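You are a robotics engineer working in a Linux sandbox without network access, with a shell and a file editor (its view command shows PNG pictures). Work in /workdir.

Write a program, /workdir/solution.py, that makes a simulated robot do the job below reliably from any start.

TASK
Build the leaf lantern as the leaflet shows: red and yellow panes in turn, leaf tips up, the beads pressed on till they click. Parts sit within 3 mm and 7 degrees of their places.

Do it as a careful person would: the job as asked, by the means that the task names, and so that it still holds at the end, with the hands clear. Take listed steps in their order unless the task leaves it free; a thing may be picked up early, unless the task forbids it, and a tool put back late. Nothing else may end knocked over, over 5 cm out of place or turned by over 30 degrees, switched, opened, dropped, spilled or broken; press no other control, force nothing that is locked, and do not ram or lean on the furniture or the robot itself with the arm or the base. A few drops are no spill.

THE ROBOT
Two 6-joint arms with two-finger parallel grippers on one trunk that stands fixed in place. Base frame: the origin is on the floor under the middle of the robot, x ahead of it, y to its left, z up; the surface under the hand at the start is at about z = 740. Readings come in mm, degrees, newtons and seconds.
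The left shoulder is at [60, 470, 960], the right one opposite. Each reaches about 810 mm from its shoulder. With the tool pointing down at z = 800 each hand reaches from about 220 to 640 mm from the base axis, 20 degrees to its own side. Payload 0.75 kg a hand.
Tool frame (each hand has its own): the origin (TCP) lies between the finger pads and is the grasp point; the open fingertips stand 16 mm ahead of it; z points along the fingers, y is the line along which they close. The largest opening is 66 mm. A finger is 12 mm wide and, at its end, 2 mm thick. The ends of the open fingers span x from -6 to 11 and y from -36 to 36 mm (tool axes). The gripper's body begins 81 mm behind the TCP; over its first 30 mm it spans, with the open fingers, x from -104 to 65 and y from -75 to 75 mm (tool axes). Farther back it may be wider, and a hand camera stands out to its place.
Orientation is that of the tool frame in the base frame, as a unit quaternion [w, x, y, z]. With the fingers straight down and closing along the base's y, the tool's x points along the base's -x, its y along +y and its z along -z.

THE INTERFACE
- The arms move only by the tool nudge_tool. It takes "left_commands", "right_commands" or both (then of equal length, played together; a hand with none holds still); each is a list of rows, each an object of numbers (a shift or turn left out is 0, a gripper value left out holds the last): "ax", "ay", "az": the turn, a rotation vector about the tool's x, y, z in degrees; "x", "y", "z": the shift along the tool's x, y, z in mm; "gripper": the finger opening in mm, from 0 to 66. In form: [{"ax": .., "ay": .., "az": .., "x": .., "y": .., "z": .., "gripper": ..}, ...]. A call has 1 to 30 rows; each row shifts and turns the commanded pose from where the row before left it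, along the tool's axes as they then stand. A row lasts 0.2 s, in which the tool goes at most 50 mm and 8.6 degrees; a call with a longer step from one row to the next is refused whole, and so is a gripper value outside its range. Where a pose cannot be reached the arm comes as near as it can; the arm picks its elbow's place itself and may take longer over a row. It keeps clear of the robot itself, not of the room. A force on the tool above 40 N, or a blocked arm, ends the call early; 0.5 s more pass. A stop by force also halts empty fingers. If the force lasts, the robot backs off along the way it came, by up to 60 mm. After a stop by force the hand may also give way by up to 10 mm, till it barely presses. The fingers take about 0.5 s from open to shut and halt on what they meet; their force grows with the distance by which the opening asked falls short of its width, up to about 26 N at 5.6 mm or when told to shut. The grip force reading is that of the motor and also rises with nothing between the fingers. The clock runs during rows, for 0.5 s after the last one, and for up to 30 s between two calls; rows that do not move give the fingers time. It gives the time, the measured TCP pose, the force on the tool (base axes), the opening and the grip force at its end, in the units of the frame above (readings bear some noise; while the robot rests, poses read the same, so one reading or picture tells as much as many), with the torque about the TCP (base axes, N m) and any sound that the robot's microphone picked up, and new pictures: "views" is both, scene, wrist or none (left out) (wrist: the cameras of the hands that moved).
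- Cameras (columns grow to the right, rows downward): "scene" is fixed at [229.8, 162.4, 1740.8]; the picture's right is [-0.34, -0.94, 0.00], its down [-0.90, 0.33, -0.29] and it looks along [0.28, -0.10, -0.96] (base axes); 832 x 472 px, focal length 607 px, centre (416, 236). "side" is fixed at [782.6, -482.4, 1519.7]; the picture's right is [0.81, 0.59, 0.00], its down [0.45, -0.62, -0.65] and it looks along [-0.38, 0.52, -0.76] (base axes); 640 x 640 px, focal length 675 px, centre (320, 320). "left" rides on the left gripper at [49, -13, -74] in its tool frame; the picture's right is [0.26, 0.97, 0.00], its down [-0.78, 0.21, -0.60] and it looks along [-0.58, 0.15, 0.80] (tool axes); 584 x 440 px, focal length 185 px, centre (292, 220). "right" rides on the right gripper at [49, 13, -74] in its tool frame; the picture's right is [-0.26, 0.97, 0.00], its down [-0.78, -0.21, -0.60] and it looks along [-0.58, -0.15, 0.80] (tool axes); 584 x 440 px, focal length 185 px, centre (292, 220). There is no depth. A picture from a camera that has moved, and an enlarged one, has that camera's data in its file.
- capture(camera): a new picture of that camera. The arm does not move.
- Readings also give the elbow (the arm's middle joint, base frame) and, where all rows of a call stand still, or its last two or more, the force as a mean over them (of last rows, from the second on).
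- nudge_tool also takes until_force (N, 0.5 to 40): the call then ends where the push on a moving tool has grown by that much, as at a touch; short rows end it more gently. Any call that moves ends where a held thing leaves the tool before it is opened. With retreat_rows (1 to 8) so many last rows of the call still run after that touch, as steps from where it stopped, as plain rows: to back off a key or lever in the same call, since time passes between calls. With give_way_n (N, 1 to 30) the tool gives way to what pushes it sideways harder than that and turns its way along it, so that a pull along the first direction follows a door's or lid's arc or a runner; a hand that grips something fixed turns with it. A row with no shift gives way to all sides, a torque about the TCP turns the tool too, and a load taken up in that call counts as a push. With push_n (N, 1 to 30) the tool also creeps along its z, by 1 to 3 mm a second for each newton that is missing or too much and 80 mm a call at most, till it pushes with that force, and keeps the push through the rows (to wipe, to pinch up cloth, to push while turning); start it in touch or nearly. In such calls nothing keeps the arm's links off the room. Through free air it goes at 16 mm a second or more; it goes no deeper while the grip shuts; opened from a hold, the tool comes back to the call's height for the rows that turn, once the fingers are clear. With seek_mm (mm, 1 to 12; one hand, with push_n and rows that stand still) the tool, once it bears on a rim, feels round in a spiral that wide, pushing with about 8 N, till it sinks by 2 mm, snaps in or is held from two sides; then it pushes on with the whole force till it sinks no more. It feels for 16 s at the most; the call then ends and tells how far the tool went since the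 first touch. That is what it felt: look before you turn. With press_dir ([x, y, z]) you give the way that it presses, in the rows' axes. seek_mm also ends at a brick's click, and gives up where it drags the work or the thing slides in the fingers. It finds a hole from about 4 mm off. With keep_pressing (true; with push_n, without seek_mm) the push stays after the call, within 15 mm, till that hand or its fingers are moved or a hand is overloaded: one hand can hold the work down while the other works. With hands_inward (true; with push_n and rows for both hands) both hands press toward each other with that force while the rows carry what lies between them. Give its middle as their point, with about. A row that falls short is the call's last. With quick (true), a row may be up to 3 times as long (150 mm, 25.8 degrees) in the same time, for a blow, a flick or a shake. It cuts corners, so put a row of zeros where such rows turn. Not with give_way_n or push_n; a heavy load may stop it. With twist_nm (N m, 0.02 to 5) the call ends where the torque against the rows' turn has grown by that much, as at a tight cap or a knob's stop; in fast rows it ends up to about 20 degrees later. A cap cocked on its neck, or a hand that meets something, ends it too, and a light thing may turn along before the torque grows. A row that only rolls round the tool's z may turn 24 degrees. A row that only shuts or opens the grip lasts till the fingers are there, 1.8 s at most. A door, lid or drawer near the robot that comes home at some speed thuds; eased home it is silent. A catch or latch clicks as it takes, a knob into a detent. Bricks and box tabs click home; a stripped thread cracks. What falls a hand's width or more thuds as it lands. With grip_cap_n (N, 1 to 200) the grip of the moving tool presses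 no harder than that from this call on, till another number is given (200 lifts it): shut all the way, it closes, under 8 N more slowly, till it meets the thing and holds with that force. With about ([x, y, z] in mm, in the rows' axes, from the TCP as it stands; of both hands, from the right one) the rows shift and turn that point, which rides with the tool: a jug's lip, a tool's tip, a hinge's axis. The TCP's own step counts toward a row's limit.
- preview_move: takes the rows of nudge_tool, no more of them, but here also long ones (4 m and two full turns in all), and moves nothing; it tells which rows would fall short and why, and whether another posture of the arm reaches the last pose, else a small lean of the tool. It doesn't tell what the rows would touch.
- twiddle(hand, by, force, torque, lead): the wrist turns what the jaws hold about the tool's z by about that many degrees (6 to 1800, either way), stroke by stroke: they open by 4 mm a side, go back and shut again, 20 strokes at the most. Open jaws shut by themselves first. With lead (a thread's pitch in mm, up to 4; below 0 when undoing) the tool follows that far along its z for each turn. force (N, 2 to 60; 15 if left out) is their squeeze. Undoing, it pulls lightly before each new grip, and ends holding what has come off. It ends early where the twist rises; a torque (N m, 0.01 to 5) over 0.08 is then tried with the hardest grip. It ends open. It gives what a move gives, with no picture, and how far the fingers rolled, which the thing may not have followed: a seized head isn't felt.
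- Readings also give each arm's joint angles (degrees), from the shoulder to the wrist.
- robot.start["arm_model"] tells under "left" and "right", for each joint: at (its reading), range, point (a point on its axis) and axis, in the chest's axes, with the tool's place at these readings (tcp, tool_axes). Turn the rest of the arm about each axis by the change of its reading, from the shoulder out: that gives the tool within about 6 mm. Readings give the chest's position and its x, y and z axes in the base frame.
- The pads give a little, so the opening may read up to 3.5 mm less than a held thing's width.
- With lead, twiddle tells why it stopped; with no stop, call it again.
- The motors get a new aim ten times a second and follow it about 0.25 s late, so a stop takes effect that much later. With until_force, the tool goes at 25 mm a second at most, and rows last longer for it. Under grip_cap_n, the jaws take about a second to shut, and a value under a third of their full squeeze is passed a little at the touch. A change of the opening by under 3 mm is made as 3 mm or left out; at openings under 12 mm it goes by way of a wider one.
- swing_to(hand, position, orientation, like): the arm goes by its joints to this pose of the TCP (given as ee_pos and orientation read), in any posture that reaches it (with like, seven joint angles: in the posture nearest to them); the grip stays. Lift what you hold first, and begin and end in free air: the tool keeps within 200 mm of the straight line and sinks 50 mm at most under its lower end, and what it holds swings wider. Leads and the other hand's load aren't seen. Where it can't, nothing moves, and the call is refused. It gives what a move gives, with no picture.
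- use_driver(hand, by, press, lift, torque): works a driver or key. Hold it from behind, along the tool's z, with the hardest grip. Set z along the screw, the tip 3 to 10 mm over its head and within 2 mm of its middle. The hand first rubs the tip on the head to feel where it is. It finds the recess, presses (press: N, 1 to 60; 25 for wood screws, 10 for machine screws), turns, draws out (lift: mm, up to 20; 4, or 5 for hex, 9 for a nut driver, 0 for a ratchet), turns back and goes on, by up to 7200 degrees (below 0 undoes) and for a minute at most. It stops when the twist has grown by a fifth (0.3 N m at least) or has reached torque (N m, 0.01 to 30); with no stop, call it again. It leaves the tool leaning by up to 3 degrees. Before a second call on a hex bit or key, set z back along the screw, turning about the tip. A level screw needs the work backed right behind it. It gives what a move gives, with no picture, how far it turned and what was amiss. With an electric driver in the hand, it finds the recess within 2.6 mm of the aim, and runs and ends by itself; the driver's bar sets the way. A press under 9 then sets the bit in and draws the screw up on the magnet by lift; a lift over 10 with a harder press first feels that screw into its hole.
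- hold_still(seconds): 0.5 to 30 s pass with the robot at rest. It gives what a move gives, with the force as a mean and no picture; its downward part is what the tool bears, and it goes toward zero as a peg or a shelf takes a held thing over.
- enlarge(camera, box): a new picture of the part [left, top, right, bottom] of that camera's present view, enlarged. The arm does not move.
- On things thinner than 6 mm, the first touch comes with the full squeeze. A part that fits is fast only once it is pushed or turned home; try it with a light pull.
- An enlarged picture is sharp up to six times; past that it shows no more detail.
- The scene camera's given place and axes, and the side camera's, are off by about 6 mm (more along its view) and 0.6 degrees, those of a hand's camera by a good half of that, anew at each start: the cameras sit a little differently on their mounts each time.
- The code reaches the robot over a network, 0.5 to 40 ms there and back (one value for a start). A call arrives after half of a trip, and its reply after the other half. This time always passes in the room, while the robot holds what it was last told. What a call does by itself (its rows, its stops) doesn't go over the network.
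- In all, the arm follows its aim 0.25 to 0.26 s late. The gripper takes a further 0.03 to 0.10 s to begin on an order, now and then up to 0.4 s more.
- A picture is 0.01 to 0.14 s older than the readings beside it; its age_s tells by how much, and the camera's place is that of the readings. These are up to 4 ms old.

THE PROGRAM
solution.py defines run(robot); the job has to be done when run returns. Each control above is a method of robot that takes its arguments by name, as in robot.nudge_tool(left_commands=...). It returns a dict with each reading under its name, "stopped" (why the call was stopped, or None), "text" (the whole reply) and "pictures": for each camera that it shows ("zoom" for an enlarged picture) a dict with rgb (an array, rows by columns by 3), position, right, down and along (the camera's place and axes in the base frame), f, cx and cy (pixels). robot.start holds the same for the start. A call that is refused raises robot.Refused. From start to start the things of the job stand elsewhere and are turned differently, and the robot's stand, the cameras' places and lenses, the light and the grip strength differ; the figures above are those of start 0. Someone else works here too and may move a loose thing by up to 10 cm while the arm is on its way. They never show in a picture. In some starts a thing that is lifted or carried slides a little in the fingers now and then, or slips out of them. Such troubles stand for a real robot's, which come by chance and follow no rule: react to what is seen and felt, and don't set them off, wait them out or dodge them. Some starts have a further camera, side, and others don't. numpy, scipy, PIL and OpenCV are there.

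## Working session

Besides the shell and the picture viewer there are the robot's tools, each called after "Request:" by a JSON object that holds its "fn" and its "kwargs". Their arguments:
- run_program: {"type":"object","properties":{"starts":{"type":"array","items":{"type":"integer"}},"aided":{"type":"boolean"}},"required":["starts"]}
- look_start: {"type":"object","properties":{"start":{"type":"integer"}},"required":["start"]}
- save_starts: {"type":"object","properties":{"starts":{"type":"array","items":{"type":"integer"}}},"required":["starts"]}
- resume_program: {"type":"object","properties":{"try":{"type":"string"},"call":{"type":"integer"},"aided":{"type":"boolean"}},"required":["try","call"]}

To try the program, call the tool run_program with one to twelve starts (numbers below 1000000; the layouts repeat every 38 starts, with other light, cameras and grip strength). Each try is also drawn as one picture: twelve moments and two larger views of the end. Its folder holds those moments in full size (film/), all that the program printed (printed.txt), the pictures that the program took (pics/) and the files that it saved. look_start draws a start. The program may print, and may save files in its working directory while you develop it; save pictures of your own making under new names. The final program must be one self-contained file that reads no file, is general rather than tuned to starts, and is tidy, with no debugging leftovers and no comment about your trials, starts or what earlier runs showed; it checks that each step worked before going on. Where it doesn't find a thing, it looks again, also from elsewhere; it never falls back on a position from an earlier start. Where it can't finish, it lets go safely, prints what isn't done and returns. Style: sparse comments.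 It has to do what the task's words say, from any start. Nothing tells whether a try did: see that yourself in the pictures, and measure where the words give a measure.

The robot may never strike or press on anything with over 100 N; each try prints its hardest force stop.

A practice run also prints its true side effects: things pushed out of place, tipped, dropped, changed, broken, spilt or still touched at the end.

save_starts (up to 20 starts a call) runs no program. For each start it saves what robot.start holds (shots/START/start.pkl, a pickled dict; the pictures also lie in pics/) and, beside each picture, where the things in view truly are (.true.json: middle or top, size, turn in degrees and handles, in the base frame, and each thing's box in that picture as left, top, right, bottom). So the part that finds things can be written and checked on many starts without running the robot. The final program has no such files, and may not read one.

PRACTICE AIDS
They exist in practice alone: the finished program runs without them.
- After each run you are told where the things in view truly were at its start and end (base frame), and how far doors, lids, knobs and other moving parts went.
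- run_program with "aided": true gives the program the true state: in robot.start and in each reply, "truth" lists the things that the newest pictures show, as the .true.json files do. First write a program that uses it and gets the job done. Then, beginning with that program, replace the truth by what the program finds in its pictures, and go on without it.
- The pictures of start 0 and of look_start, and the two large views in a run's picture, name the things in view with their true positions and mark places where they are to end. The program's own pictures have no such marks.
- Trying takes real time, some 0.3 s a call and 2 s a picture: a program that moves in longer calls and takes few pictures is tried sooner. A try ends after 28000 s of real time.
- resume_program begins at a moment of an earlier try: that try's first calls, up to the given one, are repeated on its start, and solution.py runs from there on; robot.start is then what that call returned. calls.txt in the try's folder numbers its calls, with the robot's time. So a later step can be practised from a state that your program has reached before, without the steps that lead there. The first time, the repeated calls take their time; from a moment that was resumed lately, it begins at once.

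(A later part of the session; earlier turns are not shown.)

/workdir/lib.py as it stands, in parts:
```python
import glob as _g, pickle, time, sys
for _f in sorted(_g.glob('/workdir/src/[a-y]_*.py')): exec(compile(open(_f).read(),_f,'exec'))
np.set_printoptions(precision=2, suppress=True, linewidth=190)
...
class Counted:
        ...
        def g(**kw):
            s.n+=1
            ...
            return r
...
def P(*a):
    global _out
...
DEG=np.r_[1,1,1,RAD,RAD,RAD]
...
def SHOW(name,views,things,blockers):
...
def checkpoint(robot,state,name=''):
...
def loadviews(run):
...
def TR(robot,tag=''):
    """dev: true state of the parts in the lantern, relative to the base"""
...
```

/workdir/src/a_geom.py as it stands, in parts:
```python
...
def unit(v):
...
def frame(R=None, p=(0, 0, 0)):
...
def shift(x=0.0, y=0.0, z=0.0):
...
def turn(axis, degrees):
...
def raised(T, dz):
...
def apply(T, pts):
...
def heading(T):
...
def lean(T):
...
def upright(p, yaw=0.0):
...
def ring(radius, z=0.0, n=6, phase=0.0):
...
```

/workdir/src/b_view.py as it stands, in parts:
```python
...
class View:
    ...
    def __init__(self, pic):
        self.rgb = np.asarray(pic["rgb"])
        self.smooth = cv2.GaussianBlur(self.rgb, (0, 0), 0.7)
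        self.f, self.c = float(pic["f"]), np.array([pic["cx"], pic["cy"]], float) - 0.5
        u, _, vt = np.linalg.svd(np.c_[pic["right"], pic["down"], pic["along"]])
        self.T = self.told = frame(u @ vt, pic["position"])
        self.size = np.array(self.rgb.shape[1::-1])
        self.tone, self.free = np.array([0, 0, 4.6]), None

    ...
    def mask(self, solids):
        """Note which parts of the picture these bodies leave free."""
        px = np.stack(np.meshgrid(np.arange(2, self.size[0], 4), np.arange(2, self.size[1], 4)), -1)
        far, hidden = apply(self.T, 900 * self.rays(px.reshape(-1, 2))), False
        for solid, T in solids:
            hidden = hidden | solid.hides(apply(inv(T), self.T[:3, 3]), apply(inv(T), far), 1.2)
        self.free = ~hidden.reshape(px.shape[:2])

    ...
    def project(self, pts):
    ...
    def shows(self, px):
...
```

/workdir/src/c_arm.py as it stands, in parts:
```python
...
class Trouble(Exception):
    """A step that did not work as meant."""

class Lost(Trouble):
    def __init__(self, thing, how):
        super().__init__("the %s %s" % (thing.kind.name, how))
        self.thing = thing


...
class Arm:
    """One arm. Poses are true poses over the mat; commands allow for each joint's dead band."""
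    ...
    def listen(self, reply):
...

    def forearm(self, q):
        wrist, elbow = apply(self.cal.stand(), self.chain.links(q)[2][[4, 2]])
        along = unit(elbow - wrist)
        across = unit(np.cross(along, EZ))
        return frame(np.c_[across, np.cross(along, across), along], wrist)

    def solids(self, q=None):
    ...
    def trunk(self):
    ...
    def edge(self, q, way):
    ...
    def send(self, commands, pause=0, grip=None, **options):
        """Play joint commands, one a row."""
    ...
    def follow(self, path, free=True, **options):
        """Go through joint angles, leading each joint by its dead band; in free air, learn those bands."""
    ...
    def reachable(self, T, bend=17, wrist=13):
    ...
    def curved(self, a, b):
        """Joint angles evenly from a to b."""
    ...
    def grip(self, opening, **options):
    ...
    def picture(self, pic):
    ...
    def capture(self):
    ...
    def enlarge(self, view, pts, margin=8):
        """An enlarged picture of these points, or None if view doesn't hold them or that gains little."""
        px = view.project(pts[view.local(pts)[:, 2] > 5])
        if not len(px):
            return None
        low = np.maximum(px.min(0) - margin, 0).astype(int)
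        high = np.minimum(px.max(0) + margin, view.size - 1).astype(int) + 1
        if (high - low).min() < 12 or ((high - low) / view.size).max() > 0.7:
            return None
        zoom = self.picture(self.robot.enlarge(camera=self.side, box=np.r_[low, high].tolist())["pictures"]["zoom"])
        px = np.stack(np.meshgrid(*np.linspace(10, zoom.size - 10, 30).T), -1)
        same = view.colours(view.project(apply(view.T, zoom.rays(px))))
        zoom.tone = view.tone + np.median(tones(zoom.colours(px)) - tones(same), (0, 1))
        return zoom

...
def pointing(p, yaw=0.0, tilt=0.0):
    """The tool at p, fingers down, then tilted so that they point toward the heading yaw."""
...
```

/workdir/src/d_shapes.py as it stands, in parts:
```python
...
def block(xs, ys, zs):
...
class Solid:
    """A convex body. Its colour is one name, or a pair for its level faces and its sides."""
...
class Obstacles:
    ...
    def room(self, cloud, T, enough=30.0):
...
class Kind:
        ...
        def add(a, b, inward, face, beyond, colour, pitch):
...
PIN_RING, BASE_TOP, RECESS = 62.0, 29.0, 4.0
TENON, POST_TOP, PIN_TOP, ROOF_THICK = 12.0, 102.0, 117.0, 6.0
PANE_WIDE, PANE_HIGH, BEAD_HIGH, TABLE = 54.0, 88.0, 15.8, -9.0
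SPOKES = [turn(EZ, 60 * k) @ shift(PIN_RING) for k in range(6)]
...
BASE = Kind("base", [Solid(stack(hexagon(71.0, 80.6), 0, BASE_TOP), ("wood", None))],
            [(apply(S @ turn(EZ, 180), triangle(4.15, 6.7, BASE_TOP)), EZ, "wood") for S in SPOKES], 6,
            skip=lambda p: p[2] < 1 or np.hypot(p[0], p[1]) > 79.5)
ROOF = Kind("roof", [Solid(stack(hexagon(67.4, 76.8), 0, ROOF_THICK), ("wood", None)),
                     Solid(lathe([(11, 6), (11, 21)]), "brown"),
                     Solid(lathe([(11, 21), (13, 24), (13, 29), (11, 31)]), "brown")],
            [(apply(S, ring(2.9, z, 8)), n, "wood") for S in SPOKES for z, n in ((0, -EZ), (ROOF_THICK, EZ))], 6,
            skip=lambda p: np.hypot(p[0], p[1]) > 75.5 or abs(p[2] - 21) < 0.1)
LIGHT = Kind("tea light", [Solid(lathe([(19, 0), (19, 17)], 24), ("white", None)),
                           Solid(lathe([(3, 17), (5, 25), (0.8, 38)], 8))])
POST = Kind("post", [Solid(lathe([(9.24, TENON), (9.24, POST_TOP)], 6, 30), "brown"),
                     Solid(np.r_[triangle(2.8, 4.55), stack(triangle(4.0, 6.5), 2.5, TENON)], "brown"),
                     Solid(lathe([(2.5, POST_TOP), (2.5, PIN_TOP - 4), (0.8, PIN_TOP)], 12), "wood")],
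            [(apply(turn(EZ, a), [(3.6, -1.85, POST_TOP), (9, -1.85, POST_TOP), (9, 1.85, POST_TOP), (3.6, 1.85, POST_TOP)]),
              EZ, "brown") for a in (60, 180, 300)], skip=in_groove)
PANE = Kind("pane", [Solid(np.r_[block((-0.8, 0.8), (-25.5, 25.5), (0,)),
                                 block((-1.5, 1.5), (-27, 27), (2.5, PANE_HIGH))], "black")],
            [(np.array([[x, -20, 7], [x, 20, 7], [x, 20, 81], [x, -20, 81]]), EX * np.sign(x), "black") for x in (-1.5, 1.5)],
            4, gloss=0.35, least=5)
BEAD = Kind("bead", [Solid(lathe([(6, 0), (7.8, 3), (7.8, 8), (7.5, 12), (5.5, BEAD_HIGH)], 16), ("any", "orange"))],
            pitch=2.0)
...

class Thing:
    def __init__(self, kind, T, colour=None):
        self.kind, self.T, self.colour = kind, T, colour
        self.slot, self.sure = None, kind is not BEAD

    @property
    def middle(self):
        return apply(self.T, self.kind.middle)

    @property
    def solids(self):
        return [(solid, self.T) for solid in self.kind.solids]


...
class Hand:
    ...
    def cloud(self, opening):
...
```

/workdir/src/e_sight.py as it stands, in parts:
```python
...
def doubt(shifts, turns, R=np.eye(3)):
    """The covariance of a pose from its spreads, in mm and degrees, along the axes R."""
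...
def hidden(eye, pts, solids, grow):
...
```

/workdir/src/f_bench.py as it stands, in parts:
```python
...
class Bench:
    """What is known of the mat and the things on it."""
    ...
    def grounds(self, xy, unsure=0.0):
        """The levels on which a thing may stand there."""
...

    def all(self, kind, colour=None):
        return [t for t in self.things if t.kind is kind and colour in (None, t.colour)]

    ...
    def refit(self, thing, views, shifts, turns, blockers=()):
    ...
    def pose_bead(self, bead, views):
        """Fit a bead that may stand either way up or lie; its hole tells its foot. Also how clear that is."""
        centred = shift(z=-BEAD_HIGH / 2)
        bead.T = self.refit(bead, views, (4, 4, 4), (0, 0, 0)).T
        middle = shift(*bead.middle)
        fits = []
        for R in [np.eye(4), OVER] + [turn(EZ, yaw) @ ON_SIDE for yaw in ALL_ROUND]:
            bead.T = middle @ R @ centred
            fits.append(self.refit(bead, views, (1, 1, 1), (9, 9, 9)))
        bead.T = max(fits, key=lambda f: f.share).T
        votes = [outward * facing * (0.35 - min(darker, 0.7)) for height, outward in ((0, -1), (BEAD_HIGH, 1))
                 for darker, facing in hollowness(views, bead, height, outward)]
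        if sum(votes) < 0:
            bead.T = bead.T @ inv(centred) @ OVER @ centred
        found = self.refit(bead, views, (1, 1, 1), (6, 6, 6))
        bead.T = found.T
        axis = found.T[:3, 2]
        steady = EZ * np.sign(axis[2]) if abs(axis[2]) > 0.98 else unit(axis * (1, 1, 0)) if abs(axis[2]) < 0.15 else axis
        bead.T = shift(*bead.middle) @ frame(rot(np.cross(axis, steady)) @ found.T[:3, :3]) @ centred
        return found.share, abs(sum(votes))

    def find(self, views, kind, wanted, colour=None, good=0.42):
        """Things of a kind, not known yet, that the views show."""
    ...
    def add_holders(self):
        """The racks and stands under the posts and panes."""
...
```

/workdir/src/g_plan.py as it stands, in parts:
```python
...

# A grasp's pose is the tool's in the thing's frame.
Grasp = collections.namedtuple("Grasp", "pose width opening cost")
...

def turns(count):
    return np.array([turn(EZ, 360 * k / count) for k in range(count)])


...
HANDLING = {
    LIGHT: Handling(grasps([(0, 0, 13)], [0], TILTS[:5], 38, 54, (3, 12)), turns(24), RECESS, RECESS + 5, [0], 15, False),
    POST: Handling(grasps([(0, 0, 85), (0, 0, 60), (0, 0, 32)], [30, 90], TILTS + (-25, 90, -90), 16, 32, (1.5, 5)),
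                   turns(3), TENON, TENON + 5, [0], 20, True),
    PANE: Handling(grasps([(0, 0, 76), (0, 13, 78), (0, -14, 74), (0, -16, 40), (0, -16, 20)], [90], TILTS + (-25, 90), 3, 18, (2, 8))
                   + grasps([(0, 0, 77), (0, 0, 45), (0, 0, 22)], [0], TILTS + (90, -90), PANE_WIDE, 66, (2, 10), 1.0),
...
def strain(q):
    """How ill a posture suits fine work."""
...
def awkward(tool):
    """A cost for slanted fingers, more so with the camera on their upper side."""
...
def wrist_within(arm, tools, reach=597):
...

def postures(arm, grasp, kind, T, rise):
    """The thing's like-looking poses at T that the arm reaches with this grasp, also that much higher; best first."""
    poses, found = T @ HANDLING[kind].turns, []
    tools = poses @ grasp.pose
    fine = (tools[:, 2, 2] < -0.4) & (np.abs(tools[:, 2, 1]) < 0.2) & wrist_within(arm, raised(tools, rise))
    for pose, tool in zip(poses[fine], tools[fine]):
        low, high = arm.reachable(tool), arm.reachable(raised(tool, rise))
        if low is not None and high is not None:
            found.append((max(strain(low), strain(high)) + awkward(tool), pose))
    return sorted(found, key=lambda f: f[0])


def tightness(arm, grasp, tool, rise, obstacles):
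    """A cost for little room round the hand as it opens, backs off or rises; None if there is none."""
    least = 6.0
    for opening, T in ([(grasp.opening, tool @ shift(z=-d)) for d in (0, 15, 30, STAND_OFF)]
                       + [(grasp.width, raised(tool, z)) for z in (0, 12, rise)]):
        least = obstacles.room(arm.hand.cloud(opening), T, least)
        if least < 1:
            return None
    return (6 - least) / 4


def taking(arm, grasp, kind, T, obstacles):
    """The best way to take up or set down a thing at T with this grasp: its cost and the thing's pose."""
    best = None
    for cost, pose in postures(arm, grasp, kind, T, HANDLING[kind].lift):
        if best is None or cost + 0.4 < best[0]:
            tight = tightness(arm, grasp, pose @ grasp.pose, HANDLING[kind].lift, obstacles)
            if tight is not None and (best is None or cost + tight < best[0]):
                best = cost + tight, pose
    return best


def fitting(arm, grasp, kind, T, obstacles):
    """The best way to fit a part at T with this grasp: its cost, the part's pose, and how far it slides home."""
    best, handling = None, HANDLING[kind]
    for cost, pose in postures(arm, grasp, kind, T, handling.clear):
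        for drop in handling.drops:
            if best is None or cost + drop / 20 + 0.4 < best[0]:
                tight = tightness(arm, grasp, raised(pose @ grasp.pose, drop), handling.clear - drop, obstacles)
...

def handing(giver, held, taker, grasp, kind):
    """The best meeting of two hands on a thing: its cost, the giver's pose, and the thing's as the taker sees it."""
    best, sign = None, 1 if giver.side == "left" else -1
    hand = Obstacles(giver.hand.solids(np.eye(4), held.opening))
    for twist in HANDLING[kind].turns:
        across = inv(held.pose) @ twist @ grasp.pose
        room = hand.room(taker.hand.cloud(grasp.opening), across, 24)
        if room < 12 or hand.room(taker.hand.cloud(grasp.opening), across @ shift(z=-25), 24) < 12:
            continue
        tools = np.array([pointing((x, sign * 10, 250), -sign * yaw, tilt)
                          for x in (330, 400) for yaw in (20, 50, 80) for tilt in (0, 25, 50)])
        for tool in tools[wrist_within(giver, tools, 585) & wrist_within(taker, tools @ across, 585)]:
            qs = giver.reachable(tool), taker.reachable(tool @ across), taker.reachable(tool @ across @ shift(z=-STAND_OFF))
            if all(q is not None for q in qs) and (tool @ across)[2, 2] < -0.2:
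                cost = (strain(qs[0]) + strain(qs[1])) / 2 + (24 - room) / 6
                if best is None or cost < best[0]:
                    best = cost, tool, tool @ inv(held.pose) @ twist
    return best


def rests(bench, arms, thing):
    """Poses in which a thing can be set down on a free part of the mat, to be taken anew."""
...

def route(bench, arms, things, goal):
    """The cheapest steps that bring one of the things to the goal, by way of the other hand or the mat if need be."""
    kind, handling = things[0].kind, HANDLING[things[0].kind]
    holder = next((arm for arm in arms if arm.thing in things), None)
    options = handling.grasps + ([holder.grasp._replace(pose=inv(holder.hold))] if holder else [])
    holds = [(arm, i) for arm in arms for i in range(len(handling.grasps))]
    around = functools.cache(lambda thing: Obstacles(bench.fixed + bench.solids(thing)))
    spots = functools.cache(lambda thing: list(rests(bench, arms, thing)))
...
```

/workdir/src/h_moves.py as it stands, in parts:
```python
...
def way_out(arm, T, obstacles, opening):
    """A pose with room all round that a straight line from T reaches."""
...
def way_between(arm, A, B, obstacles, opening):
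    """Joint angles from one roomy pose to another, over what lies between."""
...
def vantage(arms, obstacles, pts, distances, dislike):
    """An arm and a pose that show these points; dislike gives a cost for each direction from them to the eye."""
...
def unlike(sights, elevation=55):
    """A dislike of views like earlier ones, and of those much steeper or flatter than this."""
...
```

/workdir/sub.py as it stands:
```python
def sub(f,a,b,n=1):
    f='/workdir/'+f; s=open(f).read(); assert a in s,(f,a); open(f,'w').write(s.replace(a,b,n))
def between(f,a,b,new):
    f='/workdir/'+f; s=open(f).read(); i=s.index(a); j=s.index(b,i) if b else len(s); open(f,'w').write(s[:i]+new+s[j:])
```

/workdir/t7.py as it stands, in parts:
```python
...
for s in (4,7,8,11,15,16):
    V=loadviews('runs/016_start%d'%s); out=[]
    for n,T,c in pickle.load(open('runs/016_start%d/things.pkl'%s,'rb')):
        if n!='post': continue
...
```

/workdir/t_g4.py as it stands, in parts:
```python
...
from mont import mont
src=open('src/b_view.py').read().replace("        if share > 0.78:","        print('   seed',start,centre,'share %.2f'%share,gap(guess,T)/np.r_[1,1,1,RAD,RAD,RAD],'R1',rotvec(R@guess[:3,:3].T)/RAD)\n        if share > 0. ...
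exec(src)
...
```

```bash
cd /workdir; cp -r src src_bak1; python3 - <<'E'
from sub import *
# ---- planner: names, slack, penalties
between('src/g_plan.py','# A grasp\'s pose','def turns(','''# A grasp's pose is the tool's in the thing's frame; slack is how much less room than usual will do for it.
Grasp = collections.namedtuple("Grasp", "name pose width opening cost slack", defaults=[0])
# The fitting: how high over its place the part meets its seat, how high it is clear of it, how far it may slide home.
Handling = collections.namedtuple("Handling", "grasps turns entry clear drops lift hands")
Step = collections.namedtuple("Step", "verb arm grasp T")
STAND_OFF, ROOMY, TRANSFER = 45.0, 16.0, 5.0


def grasps(points, yaws, tilts, width, opening, pad, cost=0.0):
    return [Grasp((p, yaw, tilt), pointing(p, yaw, tilt) @ shift(-pad[0], 0, -pad[1]), width, opening,
                  cost + 0.2 * i + abs(tilt) / 90) for i, p in enumerate(points) for yaw in yaws for tilt in tilts]


''')
between('src/g_plan.py','def postures(','def handing(','''def postures(arm, grasp, kind, T, rise):
    """The thing's like-looking poses at T that the arm reaches with this grasp, also that much higher; best first."""
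    poses, found, margins = T @ HANDLING[kind].turns, [], (17 - 3 * grasp.slack, 13 - 2 * grasp.slack)
    tools = poses @ grasp.pose
    fine = (tools[:, 2, 2] < -0.4 + grasp.slack / 30) & (np.abs(tools[:, 2, 1]) < 0.2)
    fine &= wrist_within(arm, raised(tools, rise), 597 + 2 * grasp.slack)
    for pose, tool in zip(poses[fine], tools[fine]):
        low, high = arm.reachable(tool, *margins), arm.reachable(raised(tool, rise), *margins)
        if low is not None and high is not None and arm.reachable(tool @ shift(z=-STAND_OFF), 8, 6) is not None:
            found.append((max(strain(low), strain(high)) + awkward(tool), pose))
    return sorted(found, key=lambda f: f[0])


def tightness(arm, grasp, tool, rise, obstacles):
    """A cost for little room round the hand as it opens, backs off or rises; None if there is none."""
    least = 6.0
    for opening, T in ([(grasp.opening, tool @ shift(z=-d)) for d in (0, 15, 30, STAND_OFF)]
                       + [(grasp.width, raised(tool, z)) for z in (0, 12, rise)]):
        least = obstacles.room(arm.hand.cloud(opening), T, least)
        if least < 1 - 0.7 * grasp.slack:
            return None
    return (6 - least) / 4


def taking(arm, grasp, kind, T, obstacles, lift):
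    """The best way to take up or set down a thing at T with this grasp: its cost and the thing's pose."""
    best = None
    for cost, pose in postures(arm, grasp, kind, T, lift):
        if best is None or cost + 0.4 < best[0]:
            tight = tightness(arm, grasp, pose @ grasp.pose, lift, obstacles)
            if tight is not None and (best is None or cost + tight < best[0]):
                best = cost + tight, pose
    return best


def seating(arm, grasp, kind, pose, obstacles, limit=99.0):
    """The cost, if under the limit, of fitting a part in this very pose, and how far it is to slide home."""
    best, handling = None, HANDLING[kind]
    for drop in handling.drops:
        if drop / 20 + 0.4 < limit:
            tight = tightness(arm, grasp, raised(pose @ grasp.pose, drop), handling.clear - drop, obstacles)
            if tight is not None and drop / 20 + tight < limit:
                limit = drop / 20 + tight
                best = limit, drop
    return best


def fitting(arm, grasp, kind, T, obstacles):
    """The best way to fit a part at T with this grasp: its cost and the part's pose."""
    best = None
    for cost, pose in postures(arm, grasp, kind, T, HANDLING[kind].clear):
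        seat = seating(arm, grasp, kind, pose, obstacles, (best[0] if best else 99) - cost)
        if seat:
            best = cost + seat[0], pose
    return best and (best[0] + grasp.cost, best[1])


''')
between('src/g_plan.py','def route(',None,'''def route(bench, arms, things, goal, failures, slack):
    """The cheapest steps that bring one of the things to the goal, by way of the other hand or the mat if need be."""
    kind, handling = things[0].kind, HANDLING[things[0].kind]
    holder = next((arm for arm in arms if arm.thing in things), None)
    options = [grasp._replace(slack=slack) for grasp in handling.grasps] + ([holder.held(slack + 1)] if holder else [])
    holds = [(arm, i) for arm in arms for i in range(len(handling.grasps))]
    around = functools.cache(lambda thing: Obstacles(bench.fixed + bench.solids(thing)))
    seated = Obstacles(bench.fixed + bench.solids(*[t for t in things if t.sunk or holder]))
    spots = functools.cache(lambda thing: list(rests(bench, arms, thing)))
    fits = functools.cache(lambda arm, i: fitting(arm, options[i], kind, goal, seated))
    least = min([fits(*hold)[0] for hold in holds if fits(*hold)], default=None)
    if least is None:
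        return None
    queue, count, done = [], itertools.count(), set()

    def rest_of(state):
        hold = state[1:] if isinstance(state[1], Arm) else None
        return 0 if state[1] == "goal" else least if not hold else min((fits(*hold) or [99])[0], least + TRANSFER)

    def push(cost, state, steps, work=None):
        if state not in done:
            heapq.heappush(queue, (cost + rest_of(state), next(count), cost, state, steps, work))

    @functools.cache
    def on_bench(verb, thing, spot, arm, i):
        T, sunk = (thing.T, thing.sunk) if spot is None else (spots(thing)[spot], 0)
        found = taking(arm, options[i], kind, T, around(thing), handling.lift + sunk)
        return found and (found[0], [Step(verb, arm, options[i], found[1])])

    def hand_over(arm, i, j):
        found = handing(arm, options[i], arm.other, options[j], kind)
        return found and (found[0], [Step("offer", arm, options[i], found[1]), Step("take", arm.other, options[j], found[2])])

    def fit_in(arm, i):
        return fits(arm, i) and (fits(arm, i)[0], [Step("fit", arm, options[i], fits(arm, i)[1])])

    for thing in [holder.thing] if holder else things:
        push(0, (thing, holder, len(options) - 1) if holder else (thing, None), [])
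    while queue:
        _, _, cost, state, steps, work = heapq.heappop(queue)
        if state in done or cost > 4 * TRANSFER + 20:
            continue
        if work:
            found = work()
            if found:
                shunned = sum(2 * failures[step.verb, step.arm, step.grasp.name] ** 2 for step in found[1])
                push(cost + found[0] + shunned, state, steps + found[1])
            continue
        done.add(state)
        thing, where = state[:2]
        if where == "goal":
            return thing, steps, cost
        if not isinstance(where, Arm):
            for arm, i in holds:
                push(cost, (thing, arm, i), steps, functools.partial(on_bench, "take", thing, where, arm, i))
            continue
        arm, i = state[1:]
        push(cost, (thing, "goal"), steps, functools.partial(fit_in, arm, i))
        if handling.hands:
            for j in range(len(handling.grasps)):
                push(cost + TRANSFER, (thing, arm.other, j), steps, functools.partial(hand_over, arm, i, j))
        else:
            for spot in range(len(spots(thing))):
                push(cost + TRANSFER, (thing, spot), steps, functools.partial(on_bench, "rest", thing, spot, arm, i))
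''')
sub('src/d_shapes.py','''class Thing:
    def __init__(self, kind, T, colour=None):
        self.kind, self.T, self.colour = kind, T, colour
        self.slot, self.sure = None, kind is not BEAD
''','''class Thing:
    """A thing in its pose T. Once fitted it has a slot; sunk is how deep it sticks in the lantern short of that."""

    def __init__(self, kind, T, colour=None):
        self.kind, self.T, self.colour = kind, T, colour
        self.slot, self.sunk, self.sure = None, 0.0, kind is not BEAD
''')
sub('src/c_arm.py','''    def forearm(self, q):''','''    def held(self, slack):
        return self.grasp._replace(pose=inv(self.hold), slack=slack)

    def forearm(self, q):''')
sub('src/c_arm.py','''        zoom = self.picture(self.robot.enlarge(camera=self.side, box=np.r_[low, high].tolist())["pictures"]["zoom"])
''','''        reply = self.listen(self.robot.enlarge(camera=self.side, box=np.r_[low, high].tolist()))
        zoom = self.picture(reply["pictures"]["zoom"])
''')
sub('src/b_view.py','''        self.free = ~hidden.reshape(px.shape[:2])''','''        self.free = self.free & ~hidden.reshape(px.shape[:2])''')
sub('src/b_view.py','np.array([0, 0, 4.6]), None','np.array([0, 0, 4.6]), True')
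sub('src/b_view.py','"""Note which parts of the picture these bodies leave free."""','"""Leave out the parts of the picture that these bodies cover."""')
E
cat > src/i_job.py <<'E'


# ---------------------------------------------------------------- the job

POST_FOOT = BASE_TOP - TENON
SLOTS = {
    LIGHT: [shift(z=BASE_TOP - RECESS)],
    POST: [S @ upright((0, 0, POST_FOOT), 180) for S in SPOKES],
    PANE: [turn(EZ, 30 + 60 * k) @ shift(PIN_RING * math.cos(30 * RAD), 0, BASE_TOP) for k in range(6)],
    ROOF: [shift(z=POST_FOOT + POST_TOP)],
    BEAD: [S @ shift(z=POST_FOOT + POST_TOP + ROOF_THICK) for S in SPOKES],
}
KIT = [(BASE, 1, None), (POST, 6, None), (ROOF, 1, None), (LIGHT, 1, None), (PANE, 3, "red"), (PANE, 3, "yellow"),
       (BEAD, 6, None)]
FIRST_LOOKS = [(330, 130, 175, -20, 0), (330, 130, 170, -95, 0), (350, 150, 170, 50, 0), (440, 50, 175, -25, 25),
               (290, 270, 170, 0, -20), (450, 240, 175, -10, 15)]
NEAR, FAR = (70, 100, 140, 190), (130, 160, 200, 250)


def corners(things):
    return np.concatenate([apply(t.T, t.kind.points) for t in things])


def apart(kind, A, B):
    """How far the corners of a thing lie apart in two poses."""
    return np.linalg.norm(apply(A, kind.points) - apply(like(kind, B, A), kind.points), axis=1).max()


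def like(kind, T, goal):
    """Of the poses that look like T, the nearest to the goal."""
    poses = T @ (turns(6) if kind is BASE else HANDLING[kind].turns)
    return max(poses, key=lambda pose: np.trace(pose[:3, :3].T @ goal[:3, :3]))


def face_on(normal):
    return lambda sight: 6 * (1 - abs(sight @ normal))


class Job:
    def __init__(self, robot):
        self.arms = left, right = Arm(robot, "left"), Arm(robot, "right")
        left.other, right.other = right, left
        self.bench = self.base = self.lost = None
        self.failures = collections.Counter()

    # ------------------------------------------------------------ moving

    def obstacles(self, arm):
        return Obstacles(self.bench.fixed + self.bench.solids(arm.thing) + arm.other.solids())

    def moved(self, arm, done):
        """After a move: is all well with the arm and what it holds?"""
        if arm.thing:
            arm.thing.T = arm.pose @ arm.hold
            if arm.width < arm.held_width - min(4, arm.held_width / 2):
                thing, arm.thing = arm.thing, None
                raise Lost(thing, "slipped out of the fingers")
        if not done:
            raise Trouble("the %s arm was stopped" % arm.side)

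    def line(self, arm, T, **options):
        self.moved(arm, arm.line(T, **options))

    def settle(self, arm, T, tip=(0, 0, 0), tol=(0.6, 1.5, 0.8)):
        off = arm.settle(T, tip, tol)
        self.moved(arm, True)
        return off

    def travel(self, arm, T, opening=None, parking=False):
        if not (parking or arm.other.parked or arm.other.thing):
            self.park(arm.other)
        obstacles, width = self.obstacles(arm), opening or arm.width
        A, B = way_out(arm, arm.pose, obstacles, arm.width), way_out(arm, T, obstacles, width)
        path = way_between(arm, A, B, obstacles, max(width, arm.width))
        arm.parked = False
        if np.abs(gap(arm.pose, A)).max() > 1:
            self.line(arm, A)
        self.moved(arm, arm.follow(path, grip=opening, pause=1))
        if B is not T:
            self.line(arm, T, pause=1)

    def park(self, arm):
        sign = 1 if arm.side == "left" else -1
        T = pointing((280, sign * 440, 270), -sign * 20)
        if self.bench:
            self.travel(arm, T, None if arm.thing else 66, parking=True)
        else:
            arm.follow(arm.curved(arm.q, arm.reachable(T)))
        arm.parked = True

    def go_see(self, pts, distances, dislike, busy=()):
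        """Bring a free hand to where its camera shows these points, and tell which; None if none gets there."""
        free = [arm for arm in self.arms if not arm.thing]
        busy = list(busy) + [s for arm in self.arms if arm.thing for s in arm.solids()]
        found = vantage(free, Obstacles(self.bench.fixed + self.bench.solids() + busy), pts, distances, dislike)
        if found:
            self.travel(*found, 66)
            return found[0]

    # ------------------------------------------------------------ finding things

    def look(self, arm, *closer):
        """A picture, and enlarged ones of these sets of points."""
        view = arm.capture()
        return [view] + [zoom for pts in closer if (zoom := arm.enlarge(view, pts))]

    def survey(self):
        """Calibrate both arms on the mat's grid, and find the kit."""
        views = []
        for arm in self.arms:
            arm.rest()
        for arm, sign in zip(self.arms, (1, -1)):
            self.park(arm.other)
            if arm.other.locks:
                arm.cal.x[12:18] = arm.other.cal.x[12:18]
            for x, y, z, yaw, tilt in FIRST_LOOKS:
                arm.follow(arm.curved(arm.q, arm.reachable(pointing((x, sign * y, z), sign * yaw, tilt))), pause=1)
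                views.append(arm.capture())
            arm.parked = False
            if arm.locks < 3:
                raise Trouble("the mat's grid was not found")
        views = [v for v in views if v.locked]
        for attempt in range(4):
            self.bench = Bench(views, self.arms[0].trunk())
            self.bench.fixed.append((Solid(block((0, 900), (-900, 900), (0, 135))), np.eye(4)))
            views += self.sweep(self.bench.spread((0.04, 0.25, 0.5, 0.75, 0.92) if attempt else (0.04, 0.85)), views)
            self.bench = Bench(views, self.arms[0].trunk())
            missing = [kind.name for kind in self.find_missing(views) if kind is not BEAD]
            if not missing:
                self.bench.add_holders()
                return
        raise Trouble("not all of the kit was found: " + ", ".join(missing))

    def sweep(self, points, before):
        """A picture of each of these places, from a new side."""
        views = []
        for point in points:
            seen = [unit(w.T[:3, 3] - point) for w in before + views if w.shows(w.project(point))]
            if arm := self.go_see(point + ring(9), FAR, unlike(seen, 65)):
                views += self.look(arm)
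        return views

    def find_missing(self, views):
        """Look in the views for what the kit lacks, and tell which kinds it still lacks."""
        bench, lacking = self.bench, []
        for kind, count, colour in KIT:
            wanted = count - len(bench.all(kind, colour))
            if wanted and len(bench.find(views, kind, wanted, colour)) < wanted:
                lacking.append(kind)
        for base in bench.all(BASE):
            if self.base not in (None, base):
                self.put_lantern(like(BASE, base.T, self.base.T))
                bench.things[bench.things.index(base)] = self.base
            self.base = self.base or base
        return lacking

    def search(self, kind, near=None):
        """Look for missing things of a kind: first round where one was, then all over the bench."""
        for arm in self.arms:
            if arm.thing and not arm.parked:
                self.park(arm)
        rounds = [self.bench.spread(shares) for shares in ((0.04, 0.25), (0.5, 0.75, 0.92), (0, 0.2, 0.4), (0.6, 0.8, 1))]
        if near is not None:
            rounds.insert(0, (*near[:2], 20) + ring(35, 0, 3))
        views = []
        for points in rounds:
            views += self.sweep(points, views)
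            lacking = self.find_missing(views)
            P('  search', kind.name, [k.name for k in lacking]); TR(self.arms[0].robot)  # dev
            if kind not in lacking:
                break
        SHOW('search', views, self.bench.all(kind)[-1:] or [self.base], [])  # dev

    def examine(self, bead):
        """See from close by how a bead lies."""
        views, sights, share = [], [], 0
        for n in range(4):
            arm = self.go_see(bead.middle + ring(6), NEAR, unlike(sights, 48))
            if not arm:
                break
            views.append(self.look(arm, bead.middle + block((-17, 17), (-17, 17), (-14, 14)))[-1])
            sights.append(unit(views[-1].T[:3, 3] - bead.middle))
            if n:
                share, clarity = self.bench.pose_bead(bead, views)
                P('  examine', bead.middle, round(lean(bead.T)), round(share, 2), round(clarity, 2))  # dev
                SHOW('examine', views, [bead], self.bench.solids(bead))  # dev
                if share < 0.3 or clarity > 0.15:
                    break
        if share < 0.3:
            raise Lost(bead, "is not where it was")
        bead.sure = True

    def locate(self, arm, thing):
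        """Look again at a thing that is about to be taken."""
        views, before = self.look(arm, corners([thing])), thing.T
        tilt, yaw = (1.5, 1) if thing.kind is PANE else (0.7, 4)
        if arm.other.thing is thing:
            found = self.bench.refit(thing, views, (2, 2, 2), (2, 2, 2), arm.other.solids())
        else:
            found = self.bench.refit(thing, views, (1.2, 1.2, 0.2), (tilt, tilt, yaw))
            if found.share < (0.4 if thing.kind in (PANE, BEAD) else 0.6):
                wide = self.bench.refit(thing, views, (7, 7, 0.2), (tilt, tilt, 12))
                found = wide if wide.share > found.share + 0.1 else found
        P('  locate', thing.kind.name, gap(before, found.T) / DEG, round(found.share, 2), found.count, views[0].locked)  # dev
        SHOW('locate', views, [Thing(thing.kind, found.T)], self.bench.solids(thing))  # dev
        if found.count > 20 and found.share < 0.28:
            raise Trouble("the offered part was not seen") if arm.other.thing is thing else Lost(thing, "is not where it was")
        thing.T = found.T
        if apart(thing.kind, before, found.T) > 9:
            raise Trouble("the %s has moved" % thing.kind.name)

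    def feel_hold(self, arm, views):
        """Measure how the thing lies in the fingers."""
        thing, tool = arm.thing, arm.pose
        thing.T, pad = tool @ arm.hold, tool @ shift(2, 0, 8)
        blockers = self.bench.solids(thing)
        found, wide = (fit([thing], views, blockers, pad, doubt(*spread, tool))
                       for spread in (((1.2, 0.5, 1.2), (0.7, 2, 1)), ((5, 0.5, 5), (1, 10, 2))))
        found = wide if wide.share > found.share + 0.06 else found
        P('  hold', thing.kind.name, gap(inv(tool) @ pad, inv(tool) @ found.T) / DEG, round(found.share, 2), round(wide.share, 2), found.count, len(views))  # dev
        thing.T = found.T @ inv(pad) @ thing.T
        SHOW('hold', views, [thing], blockers)  # dev
        arm.hold = inv(tool) @ thing.T

    def lantern(self):
        return [t for t in self.bench.things if t is not self.base and t.slot is not None] + [self.base]

    def put_lantern(self, T):
        move = T @ inv(self.base.T)
        for part in self.lantern():
            part.T = move @ part.T

    def feel_lantern(self, views):
        """Measure where the base and the parts on it are."""
        parts, before = self.lantern(), self.base.T
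        blockers = self.bench.solids(*parts)
        found = fit(parts, views, blockers, before, doubt((0.6, 0.6, 0.15), (0.03, 0.03, 0.5)))
        if found.share < 0.5:
            wide = fit(parts, views, blockers, before, doubt((6, 6, 0.15), (0.03, 0.03, 5)))
            found = wide if wide.share > found.share + 0.1 else found
        P('  lantern', gap(before, found.T) / DEG, round(found.share, 2), found.count, views[0].locked)  # dev
        if found.count > 60 and found.share < 0.2:
            SHOW('nolantern', views, parts, blockers)  # dev
            raise Lost(self.base, "is not where it was")
        self.put_lantern(upright((*found.T[:2, 3], before[2, 3]), heading(found.T)))
        SHOW('lantern', views, parts, blockers)  # dev

    def watch(self, arm, pts, but=None):
        """A close picture of these points at the lantern, its camera's place set right by the lantern itself."""
        view = self.look(arm, pts)[-1]
        view.mask(arm.other.solids())
        parts = [part for part in self.lantern() if part is not but]
        found = fit(parts, [view], self.bench.solids(*parts), self.base.T, doubt((2.5, 2.5, 1.5), (0.05, 0.05, 0.5)))
        P('  watch', gap(self.base.T, found.T) / DEG, round(found.share, 2), found.count)  # dev
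        view.T = self.base.T @ inv(found.T) @ view.T
        return [view] if found.share > 0.3 else []

    # ------------------------------------------------------------ handling

    def take(self, thing, arm, grasp, pose):
        thing.T = like(thing.kind, thing.T, pose)
        giver = arm.other if arm.other.thing is thing else None
        self.travel(arm, thing.T @ grasp.pose @ shift(z=-STAND_OFF), grasp.opening)
        self.locate(arm, thing)
        self.line(arm, thing.T @ grasp.pose @ shift(z=-20), step=12)
        self.settle(arm, thing.T @ grasp.pose @ shift(z=-20), tol=(1.2, 2, 1.5))
        self.locate(arm, thing)
        self.line(arm, thing.T @ grasp.pose, step=8)
        off = self.settle(arm, thing.T @ grasp.pose, tol=(0.8, 1, 1))
        seen = gap(inv(grasp.pose), inv(arm.pose) @ thing.T)
        width = arm.grip(0)
        P('  grip', arm.side, width, round(off, 2), seen / DEG)  # dev
        if not grasp.width - min(4, grasp.width * 0.7) < width < grasp.width + 2:
            self.let_go(arm, grasp)
            thing.sure = thing.kind is not BEAD
            raise Trouble("the fingers missed the " + thing.kind.name)
        arm.thing, arm.grasp, arm.held_width = thing, grasp, width
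        arm.hold = turn(EY, seen[4] / RAD) @ inv(grasp.pose)
        at = apply(inv(thing.T), apply(arm.pose, (2, 0, 8)))
        arm.hold = shift(*((2, 0, 8) - apply(arm.hold, at)) * (1, 0, 1)) @ arm.hold
        lift, thing.sunk = HANDLING[thing.kind].lift + thing.sunk, 0.0
        if giver:
            self.let_go(giver, giver.grasp)
            self.park(giver)
        else:
            self.line(arm, raised(arm.pose, lift), step=8, free=False, pause=1)
        self.feel_hold(arm, self.look(arm, corners([thing])))

    def let_go(self, arm, grasp):
        arm.thing = None
        arm.send([arm.q + arm.edge(arm.q, 0)], pause=3, grip=grasp.opening)
        arm.line(arm.pose @ shift(z=-STAND_OFF), step=12, pause=1)

    def offer(self, thing, arm, grasp, tool):
        self.travel(arm, tool)
        self.feel_hold(arm, self.look(arm, corners([thing])))

    def rest(self, thing, arm, grasp, pose):
        self.travel(arm, raised(pose, 15) @ inv(arm.hold))
        self.feel_hold(arm, self.look(arm, corners([thing])))
        self.settle(arm, raised(pose, 6) @ inv(arm.hold), tol=(3, 2, 1.5))
        self.line(arm, raised(pose, -0.7) @ inv(arm.hold), step=4, free=False)
        thing.T = shift(*thing.middle[:2] - apply(pose, thing.kind.middle)[:2]) @ pose
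        thing.sure = thing.kind is not BEAD
        self.let_go(arm, grasp)

    def fit(self, thing, arm, grasp, pose):
        kind, handling = thing.kind, HANDLING[thing.kind]
        place, foot = inv(self.base.T) @ pose, kind.points[kind.points[:, 2] < 1]

        def tool(height, aside=(0, 0)):
            return shift(*aside, height) @ self.base.T @ place @ inv(arm.hold)

        def measure():
            low = apply(thing.T, kind.points[kind.points[:, 2] < 25])
            views = self.look(arm, np.r_[low, low - (0, 0, 15)])
            self.feel_lantern(views)
            self.feel_hold(arm, views + (self.watch(watcher, np.r_[corners([thing]), gate]) if watcher else []))
            TR(arm.robot)  # dev

        error = lambda: gap(self.base.T @ place, arm.pose @ arm.hold) / DEG  # dev
        self.travel(arm, tool(handling.clear + 5))
        watcher, gate = None, apply(pose, block((-10, 10), (-42, 42), (40, 108)))
        if kind is PANE and grasp.width < PANE_WIDE / 2:
            tools = [tool(h) @ shift(z=-back) for h in (0, 45, 90) for back in (0, STAND_OFF)]
            busy = [s for T in tools if (q := arm.reachable(T, 3, 2)) is not None for s in arm.solids(q)]
            watcher = self.go_see(apply(pose, block((0,), (-15, 15), (112, 130, 150))), FAR, face_on(pose[:3, 0]), busy)
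        measure()
        self.settle(arm, tool(handling.clear), arm.hold[:3, 3], (1, 2, 1))
        probe, aside = min(handling.entry, 8), np.zeros(2)
        arm.heard.clear()
        for attempt in range(8):
            self.line(arm, tool(handling.entry + 4, aside), step=6)
            measure()
            off = self.settle(arm, tool(handling.entry + 3, aside), arm.hold[:3, 3], (0.45, 1.2, 0.7))
            P('  hover', error(), round(off, 2))  # dev
            self.line(arm, tool(handling.entry - probe, aside), step=4, free=False)
            P('  probe', error(), arm.force)  # dev
            measure()
            P('  seen', error())  # dev
            miss = apply(thing.T, foot) - apply(self.base.T @ place, foot)
            if miss[:, 2].max() < handling.entry - probe / 2 + 0.5 and np.linalg.norm(miss[:, :2].mean(0)) < 3.5:
                seat = seating(arm, arm.held(3), kind, self.base.T @ place, Obstacles(self.bench.fixed + self.bench.solids(thing)))
                break
            aside = ring(0.5 + attempt * 0.12, 0, 1, 137 * attempt)[0, :2] * (attempt > 0)
        else:
            seat = None
        if not seat:
            self.line(arm, tool(handling.clear), step=8, free=False)
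            raise Trouble("the %s does not go in" % kind.name)
        if kind is BEAD:
            self.press(thing, arm, tool(0))
        else:
            self.line(arm, tool(seat[1] - 1), step=10, free=False)
        P('  home', error(), arm.force, seat[1])  # dev
        thing.T, thing.slot = self.base.T @ place, self.slot
        self.let_go(arm, grasp)
        self.check(thing, self.watch(watcher or arm, np.r_[corners([thing]), corners([thing]) + (0, 0, 15)], thing), seat[1])

    def press(self, bead, arm, home):
        """Press a bead on its pin, ever harder, till it clicks."""
        aside = np.zeros(2)
        for force in (1, 3, 5, 8, 11, 15, 20, None):
            if any("snap" in sound or "click" in sound for sound in arm.heard):
                break
            q = arm.reachable(shift(*aside) @ home, 3, 2)
            if force is None or q is None:
                self.line(arm, raised(home, HANDLING[BEAD].clear), step=6, free=False)
                raise Trouble("a bead does not click")
            self.moved(arm, arm.press(q, bead.middle, -EZ * force))
            off = bead.middle - apply(home @ arm.hold, BEAD.middle)
            P('  press', force, off, arm.force, arm.heard)  # dev
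            aside -= 0.7 * off[:2]

    def check(self, part, views, drop):
        """See that a part which was let go sits in its place."""
        kind, sights = part.kind, []
        for more in (True, True, False):
            there = self.bench.refit(part, views, (0.7, 0.7, 0.5), (0.7, 0.7, 1))
            found = self.bench.refit(part, views, (2.5, 2.5, 2.5 + drop / 2), (3, 3, 3))
            astray = found.share > there.share + 0.08 and apart(kind, part.T, found.T) > 3
            P('  check', gap(part.T, found.T) / DEG, round(there.share, 2), round(found.share, 2), there.count); TR(self.arms[0].robot)  # dev
            if views: SHOW('check', views, [Thing(kind, found.T)], self.bench.solids(part))  # dev
            if there.count > 15 and there.share > 0.4 and not astray:
                return
            pts = apply(part.T, kind.middle + 0.5 * (kind.points - kind.middle))
            if more and (arm := self.go_see(pts, FAR, unlike(sights, 35))):
                views = views + self.watch(arm, corners([part]), part)
                sights.append(unit(arm.pose[:3, 3] - part.middle))
        if there.count > 15 and max(there.share, found.share) < 0.25:
            part.slot = None
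            raise Lost(part, "is not in its place")
        if astray:
            part.sunk = max(0, part.T[2, 3] + HANDLING[kind].entry - found.T[2, 3])
            part.T, part.slot = found.T, None
            raise Trouble("the %s is not home" % kind.name)

    # ------------------------------------------------------------ the steps of the leaflet

    def open_slots(self, kind):
        return sorted(set(range(len(SLOTS[kind]))) - {part.slot for part in self.bench.all(kind)})

    def hardest(self, kind):
        """The open slot that would suffer most from being left to the last."""
        def cost(k, others):
            obstacles = Obstacles(self.bench.fixed + self.bench.solids() + [
                s for j in others if j != k for s in Thing(kind, self.base.T @ SLOTS[kind][j]).solids])
            best = 99
            for grasp in sorted(HANDLING[kind].grasps, key=lambda g: g.cost):
                for arm in self.arms if grasp.cost < best else ():
                    best = min(best, (fitting(arm, grasp, kind, self.base.T @ SLOTS[kind][k], obstacles) or [99])[0])
            return best

        slots = self.open_slots(kind)
        return max(slots, key=lambda k: cost(k, slots) - 0.99 * cost(k, ())) if len(slots) > 1 else slots[0]

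    def advance(self, kind):
        """Plan from the present state, and take the plan's first step."""
        if self.lost:
            thing, self.lost = self.lost, None
            self.search(thing.kind, thing.middle)
        colour = ("red", "yellow")[self.slot % 2] if kind is PANE else None
        loose = [t for t in self.bench.all(kind, colour) if t.slot is None]
        if not loose or not self.bench.all(BASE):
            self.failures["search"] += 1
            if self.failures["search"] > 2:
                raise Defeat("a %s was not found" % (BASE if loose else kind).name)
            return self.search(BASE if loose else kind)
        loose = [t for t in loose if t.sunk] or loose
        plans = (route(self.bench, self.arms, loose, self.base.T @ SLOTS[kind][self.slot], self.failures, slack)
                 for slack in (0, 1, 2))
        thing, steps, cost = next(filter(None, plans), (None, None, None))
        if not thing:
            raise Defeat("the hands have no way to fit a " + kind.name)
        P(kind.name, self.slot, 'from', thing.T[:3, 3], round(cost, 1), [(s.verb, s.arm.side[0], s.grasp.name, s.grasp.slack) for s in steps])  # dev
        if not thing.sure:
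            return self.examine(thing)
        for step in steps[:2 if steps[0].verb == "offer" else 1]:
            try:
                getattr(self, step.verb)(thing, *step[1:])
            except Lost:
                raise
            except Trouble:
                self.failures[step.verb, step.arm, step.grasp.name] += 1
                raise

    def fill(self, kind):
        """Fit one part of a kind, going on from whatever happens."""
        self.slot, last = self.hardest(kind), "too many steps"
        self.failures.clear()
        for _ in range(30):
            try:
                self.advance(kind)
            except Trouble as trouble:
                last = str(trouble)
                P('  TROUBLE', last); TR(self.arms[0].robot); checkpoint(self.arms[0].robot, self, 'trouble')  # dev
                if isinstance(trouble, Lost) and trouble.thing in self.bench.things:
                    self.lost = trouble.thing
                    self.bench.things.remove(self.lost)
            if self.slot not in self.open_slots(kind):
                return
        raise Defeat(last)

    def build(self):
        for kind in SLOTS:
            if kind is BEAD and len(self.bench.all(BEAD)) < 6:
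                self.search(BEAD)
            while self.open_slots(kind):
                self.fill(kind)
                checkpoint(self.arms[0].robot, self, '%s %d' % (kind.name, self.slot))  # dev
E
python3 - <<'E'
import sys; sys.path.insert(0,'/workdir')
from sub import *
sub('src/c_arm.py','class Lost(Trouble):','''class Defeat(Exception):
    """The job can't be finished."""


class Lost(Trouble):''')
sub('src/f_bench.py','''    def all(self, kind''','''    def spread(self, shares):
        """Two points across the mat at each of these shares of its length."""
        return [np.r_[self.low + (self.high - self.low) * (u, v), 30] for v in shares for u in (0.25, 0.75)]

    def all(self, kind''')
sub('src/f_bench.py','''        bead.T = shift(*bead.middle) @ frame(rot(np.cross(axis, steady)) @ found.T[:3, :3]) @ centred
''','''        middle = bead.middle
        level = min(self.grounds(middle, 8), key=lambda z: abs(z + BEAD_HIGH / 2 - middle[2]))
        if abs(level + BEAD_HIGH / 2 - middle[2]) < 2.5:
            middle[2] = level + BEAD_HIGH / 2
        bead.T = shift(*middle) @ frame(rot(np.cross(axis, steady)) @ found.T[:3, :3]) @ centred
''')
sub('src/i_job.py','self.bench = self.base = self.lost = None','self.bench = self.base = self.lost = self.slot = None')
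E
cat > t5.py <<'E'
from lib import *
import lib
lib.P=print
for s in map(int,sys.argv[1:]):
    V=loadviews('runs/016_start%d'%s); t=time.time()
    B=Bench(V,[]); print(s,B.low,B.high)
    lib.P=lambda *a:0
    for k,n,c in KIT:
        if k is BEAD: lib.P=print
        B.find(V,k,n if k is not BEAD else 9,c,good=0.3)
    print(round(time.time()-t,1))
    pickle.dump([(t.kind.name,t.T,t.colour) for t in B.things],open('runs/016_start%d/things.pkl'%s,'wb'))
E
python3 t5.py 4 7 8 11 15 16
```

```text
Traceback (most recent call last):
  File "/workdir/t5.py", line 5, in <module>
    V=loadviews('runs/016_start%d'%s); t=time.time()
  File "/workdir/lib.py", line 81, in loadviews
    v.smooth=cv2.GaussianBlur(v.rgb,(0,0),0.7); v.balance(np.array([0,0,4.6])); v.mask(_H[v.side].seen_solids(v.tool,v.width))
                                                                                ~~~~~~^^^^^^^^^^^^^^^^^^^^^^^^^^^^^^^^^^^^^^^^
  File "/workdir/src/b_view.py", line 57, in mask
    self.free = self.free & ~hidden.reshape(px.shape[:2])
                ^^^^^^^^^
AttributeError: 'View' object has no attribute 'free'
```

```bash
cd /workdir; sed -i "s/v.smooth=cv2.GaussianBlur(v.rgb,(0,0),0.7); v.balance/v.free=True; v.smooth=cv2.GaussianBlur(v.rgb,(0,0),0.7); v.balance/" lib.py; python3 t5.py 4 7 8 11 15 16
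```

```text
4 [ 282. -259.] [609. 458.]
   cand bead 344.0 -231.0 0.73 [ 343.17 -230.07   -0.  ] 0 0.55 490
   cand bead 496.0 -303.0 0.71 [ 498.57 -302.87   -9.  ] 0 0.46 514
   cand bead 292.0 -239.0 0.7 [ 292.84 -239.18    0.  ] 0 0.55 512
   cand bead 346.0 -59.0 0.68 [346.13 -58.48  -0.  ] 0 0.62 391
   cand bead 490.0 -211.0 0.49 [ 486.39 -212.06   -0.  ] 0 0.44 200
   cand bead 602.0 -207.0 0.38 [ 603.59 -213.1    -9.  ] 0 0.29 82
6.8
7 [ 282. -259.] [609. 458.]
   cand bead 312.0 -217.0 0.72 [ 312.11 -217.03    0.  ] 0 0.47 573
   cand bead 344.0 -75.0 0.71 [343.27 -75.43   0.  ] 0 0.56 420
   cand bead 310.0 -305.0 0.71 [ 311.25 -305.24   -9.  ] 0 0.48 408
   cand bead 410.0 -167.0 0.7 [ 410.23 -166.66    0.  ] 0 0.55 618
   cand bead 398.0 -283.0 0.7 [ 398.2  -283.69   -9.  ] 0 0.49 610
   cand bead 298.0 -79.0 0.69 [299.08 -79.55   0.  ] 0 0.55 614
6.5
8 [ 333. -358.] [654. 359.]
   cand bead 473.0 -216.0 0.7 [ 472.43 -216.65    0.  ] 0 0.55 602
   cand bead 429.0 -346.0 0.7 [ 427.4  -345.01    0.  ] 0 0.56 610
   cand bead 541.0 -268.0 0.69 [ 536.01 -267.71   -0.  ] 0 0.49 221
   cand bead 383.0 -404.0 0.68 [ 384.39 -404.76   -9.  ] 0 0.46 488
   cand bead 581.0 -218.0 0.67 [ 577.94 -217.38    0.  ] 0 0.5 277
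   cand bead 659.0 -290.0 0.51 [ 651.73 -290.79   -0.  ] 0 0.5 101
   cand bead 381.0 -390.0 0.22 [ 380.19 -391.3    -9.  ] 0 0.16 501
   cand bead 595.0 -216.0 0.19 [ 588.95 -219.19    0.  ] 0 0.23 319
   cand bead 659.0 -304.0 0.15 [ 658.47 -300.47   -0.  ] 0 0.08 62
   cand bead 483.0 -226.0 0.13 [ 479.87 -224.55   -0.  ] 0 0.08 450
6.9
11 [ 282. -256.] [609. 458.]
   cand bead 330.0 -222.0 0.73 [ 329.16 -221.18    0.  ] 0 0.47 526
   cand bead 486.0 -248.0 0.69 [ 484.71 -248.59   -0.  ] 0 0.49 290
   cand bead 282.0 -94.0 0.67 [282.11 -93.62   0.  ] 0 0.61 614
   cand bead 326.0 -60.0 0.66 [325.15 -59.66   0.  ] 0 0.52 496
   cand bead 248.0 -140.0 0.56 [ 247.29 -139.5    -9.  ] 0 0.5 620
   cand bead 484.0 -198.0 0.49 [ 479.26 -198.14   -0.  ] 0 0.39 192
7.1
15 [ 282. -157.] [606. 557.]
   cand bead 316.0 -151.0 0.72 [ 315.98 -150.33   -0.  ] 0 0.47 418
   cand bead 520.0 -137.0 0.71 [ 517.35 -136.04    0.  ] 0 0.51 415
   cand bead 482.0 -69.0 0.71 [479.66 -69.66   0.  ] 0 0.55 342
   cand bead 420.0 -119.0 0.69 [ 418.28 -119.71    0.  ] 0 0.53 608
   cand bead 510.0 -35.0 0.66 [507.25 -34.7   -0.  ] 0 0.53 357
   cand bead 596.0 -45.0 0.43 [596.5  -44.56  -9.  ] 0 0.28 150
7.5
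16 [ 333. -307.] [657. 407.]
   cand bead 337.0 -133.0 0.73 [ 336.92 -133.35   -0.  ] 0 0.54 418
   cand bead 293.0 -209.0 0.73 [ 294.14 -210.82   -9.  ] 0 0.43 570
   cand bead 361.0 -311.0 0.72 [ 360.27 -308.25   -0.  ] 0 0.62 394
   cand bead 459.0 -197.0 0.71 [ 458.22 -197.68   -0.  ] 0 0.6 581
   cand bead 465.0 -267.0 0.69 [ 463.39 -267.91   -0.  ] 0 0.6 558
   cand bead 561.0 -289.0 0.64 [ 559.51 -288.2    -0.  ] 0 0.61 188
7.2
```

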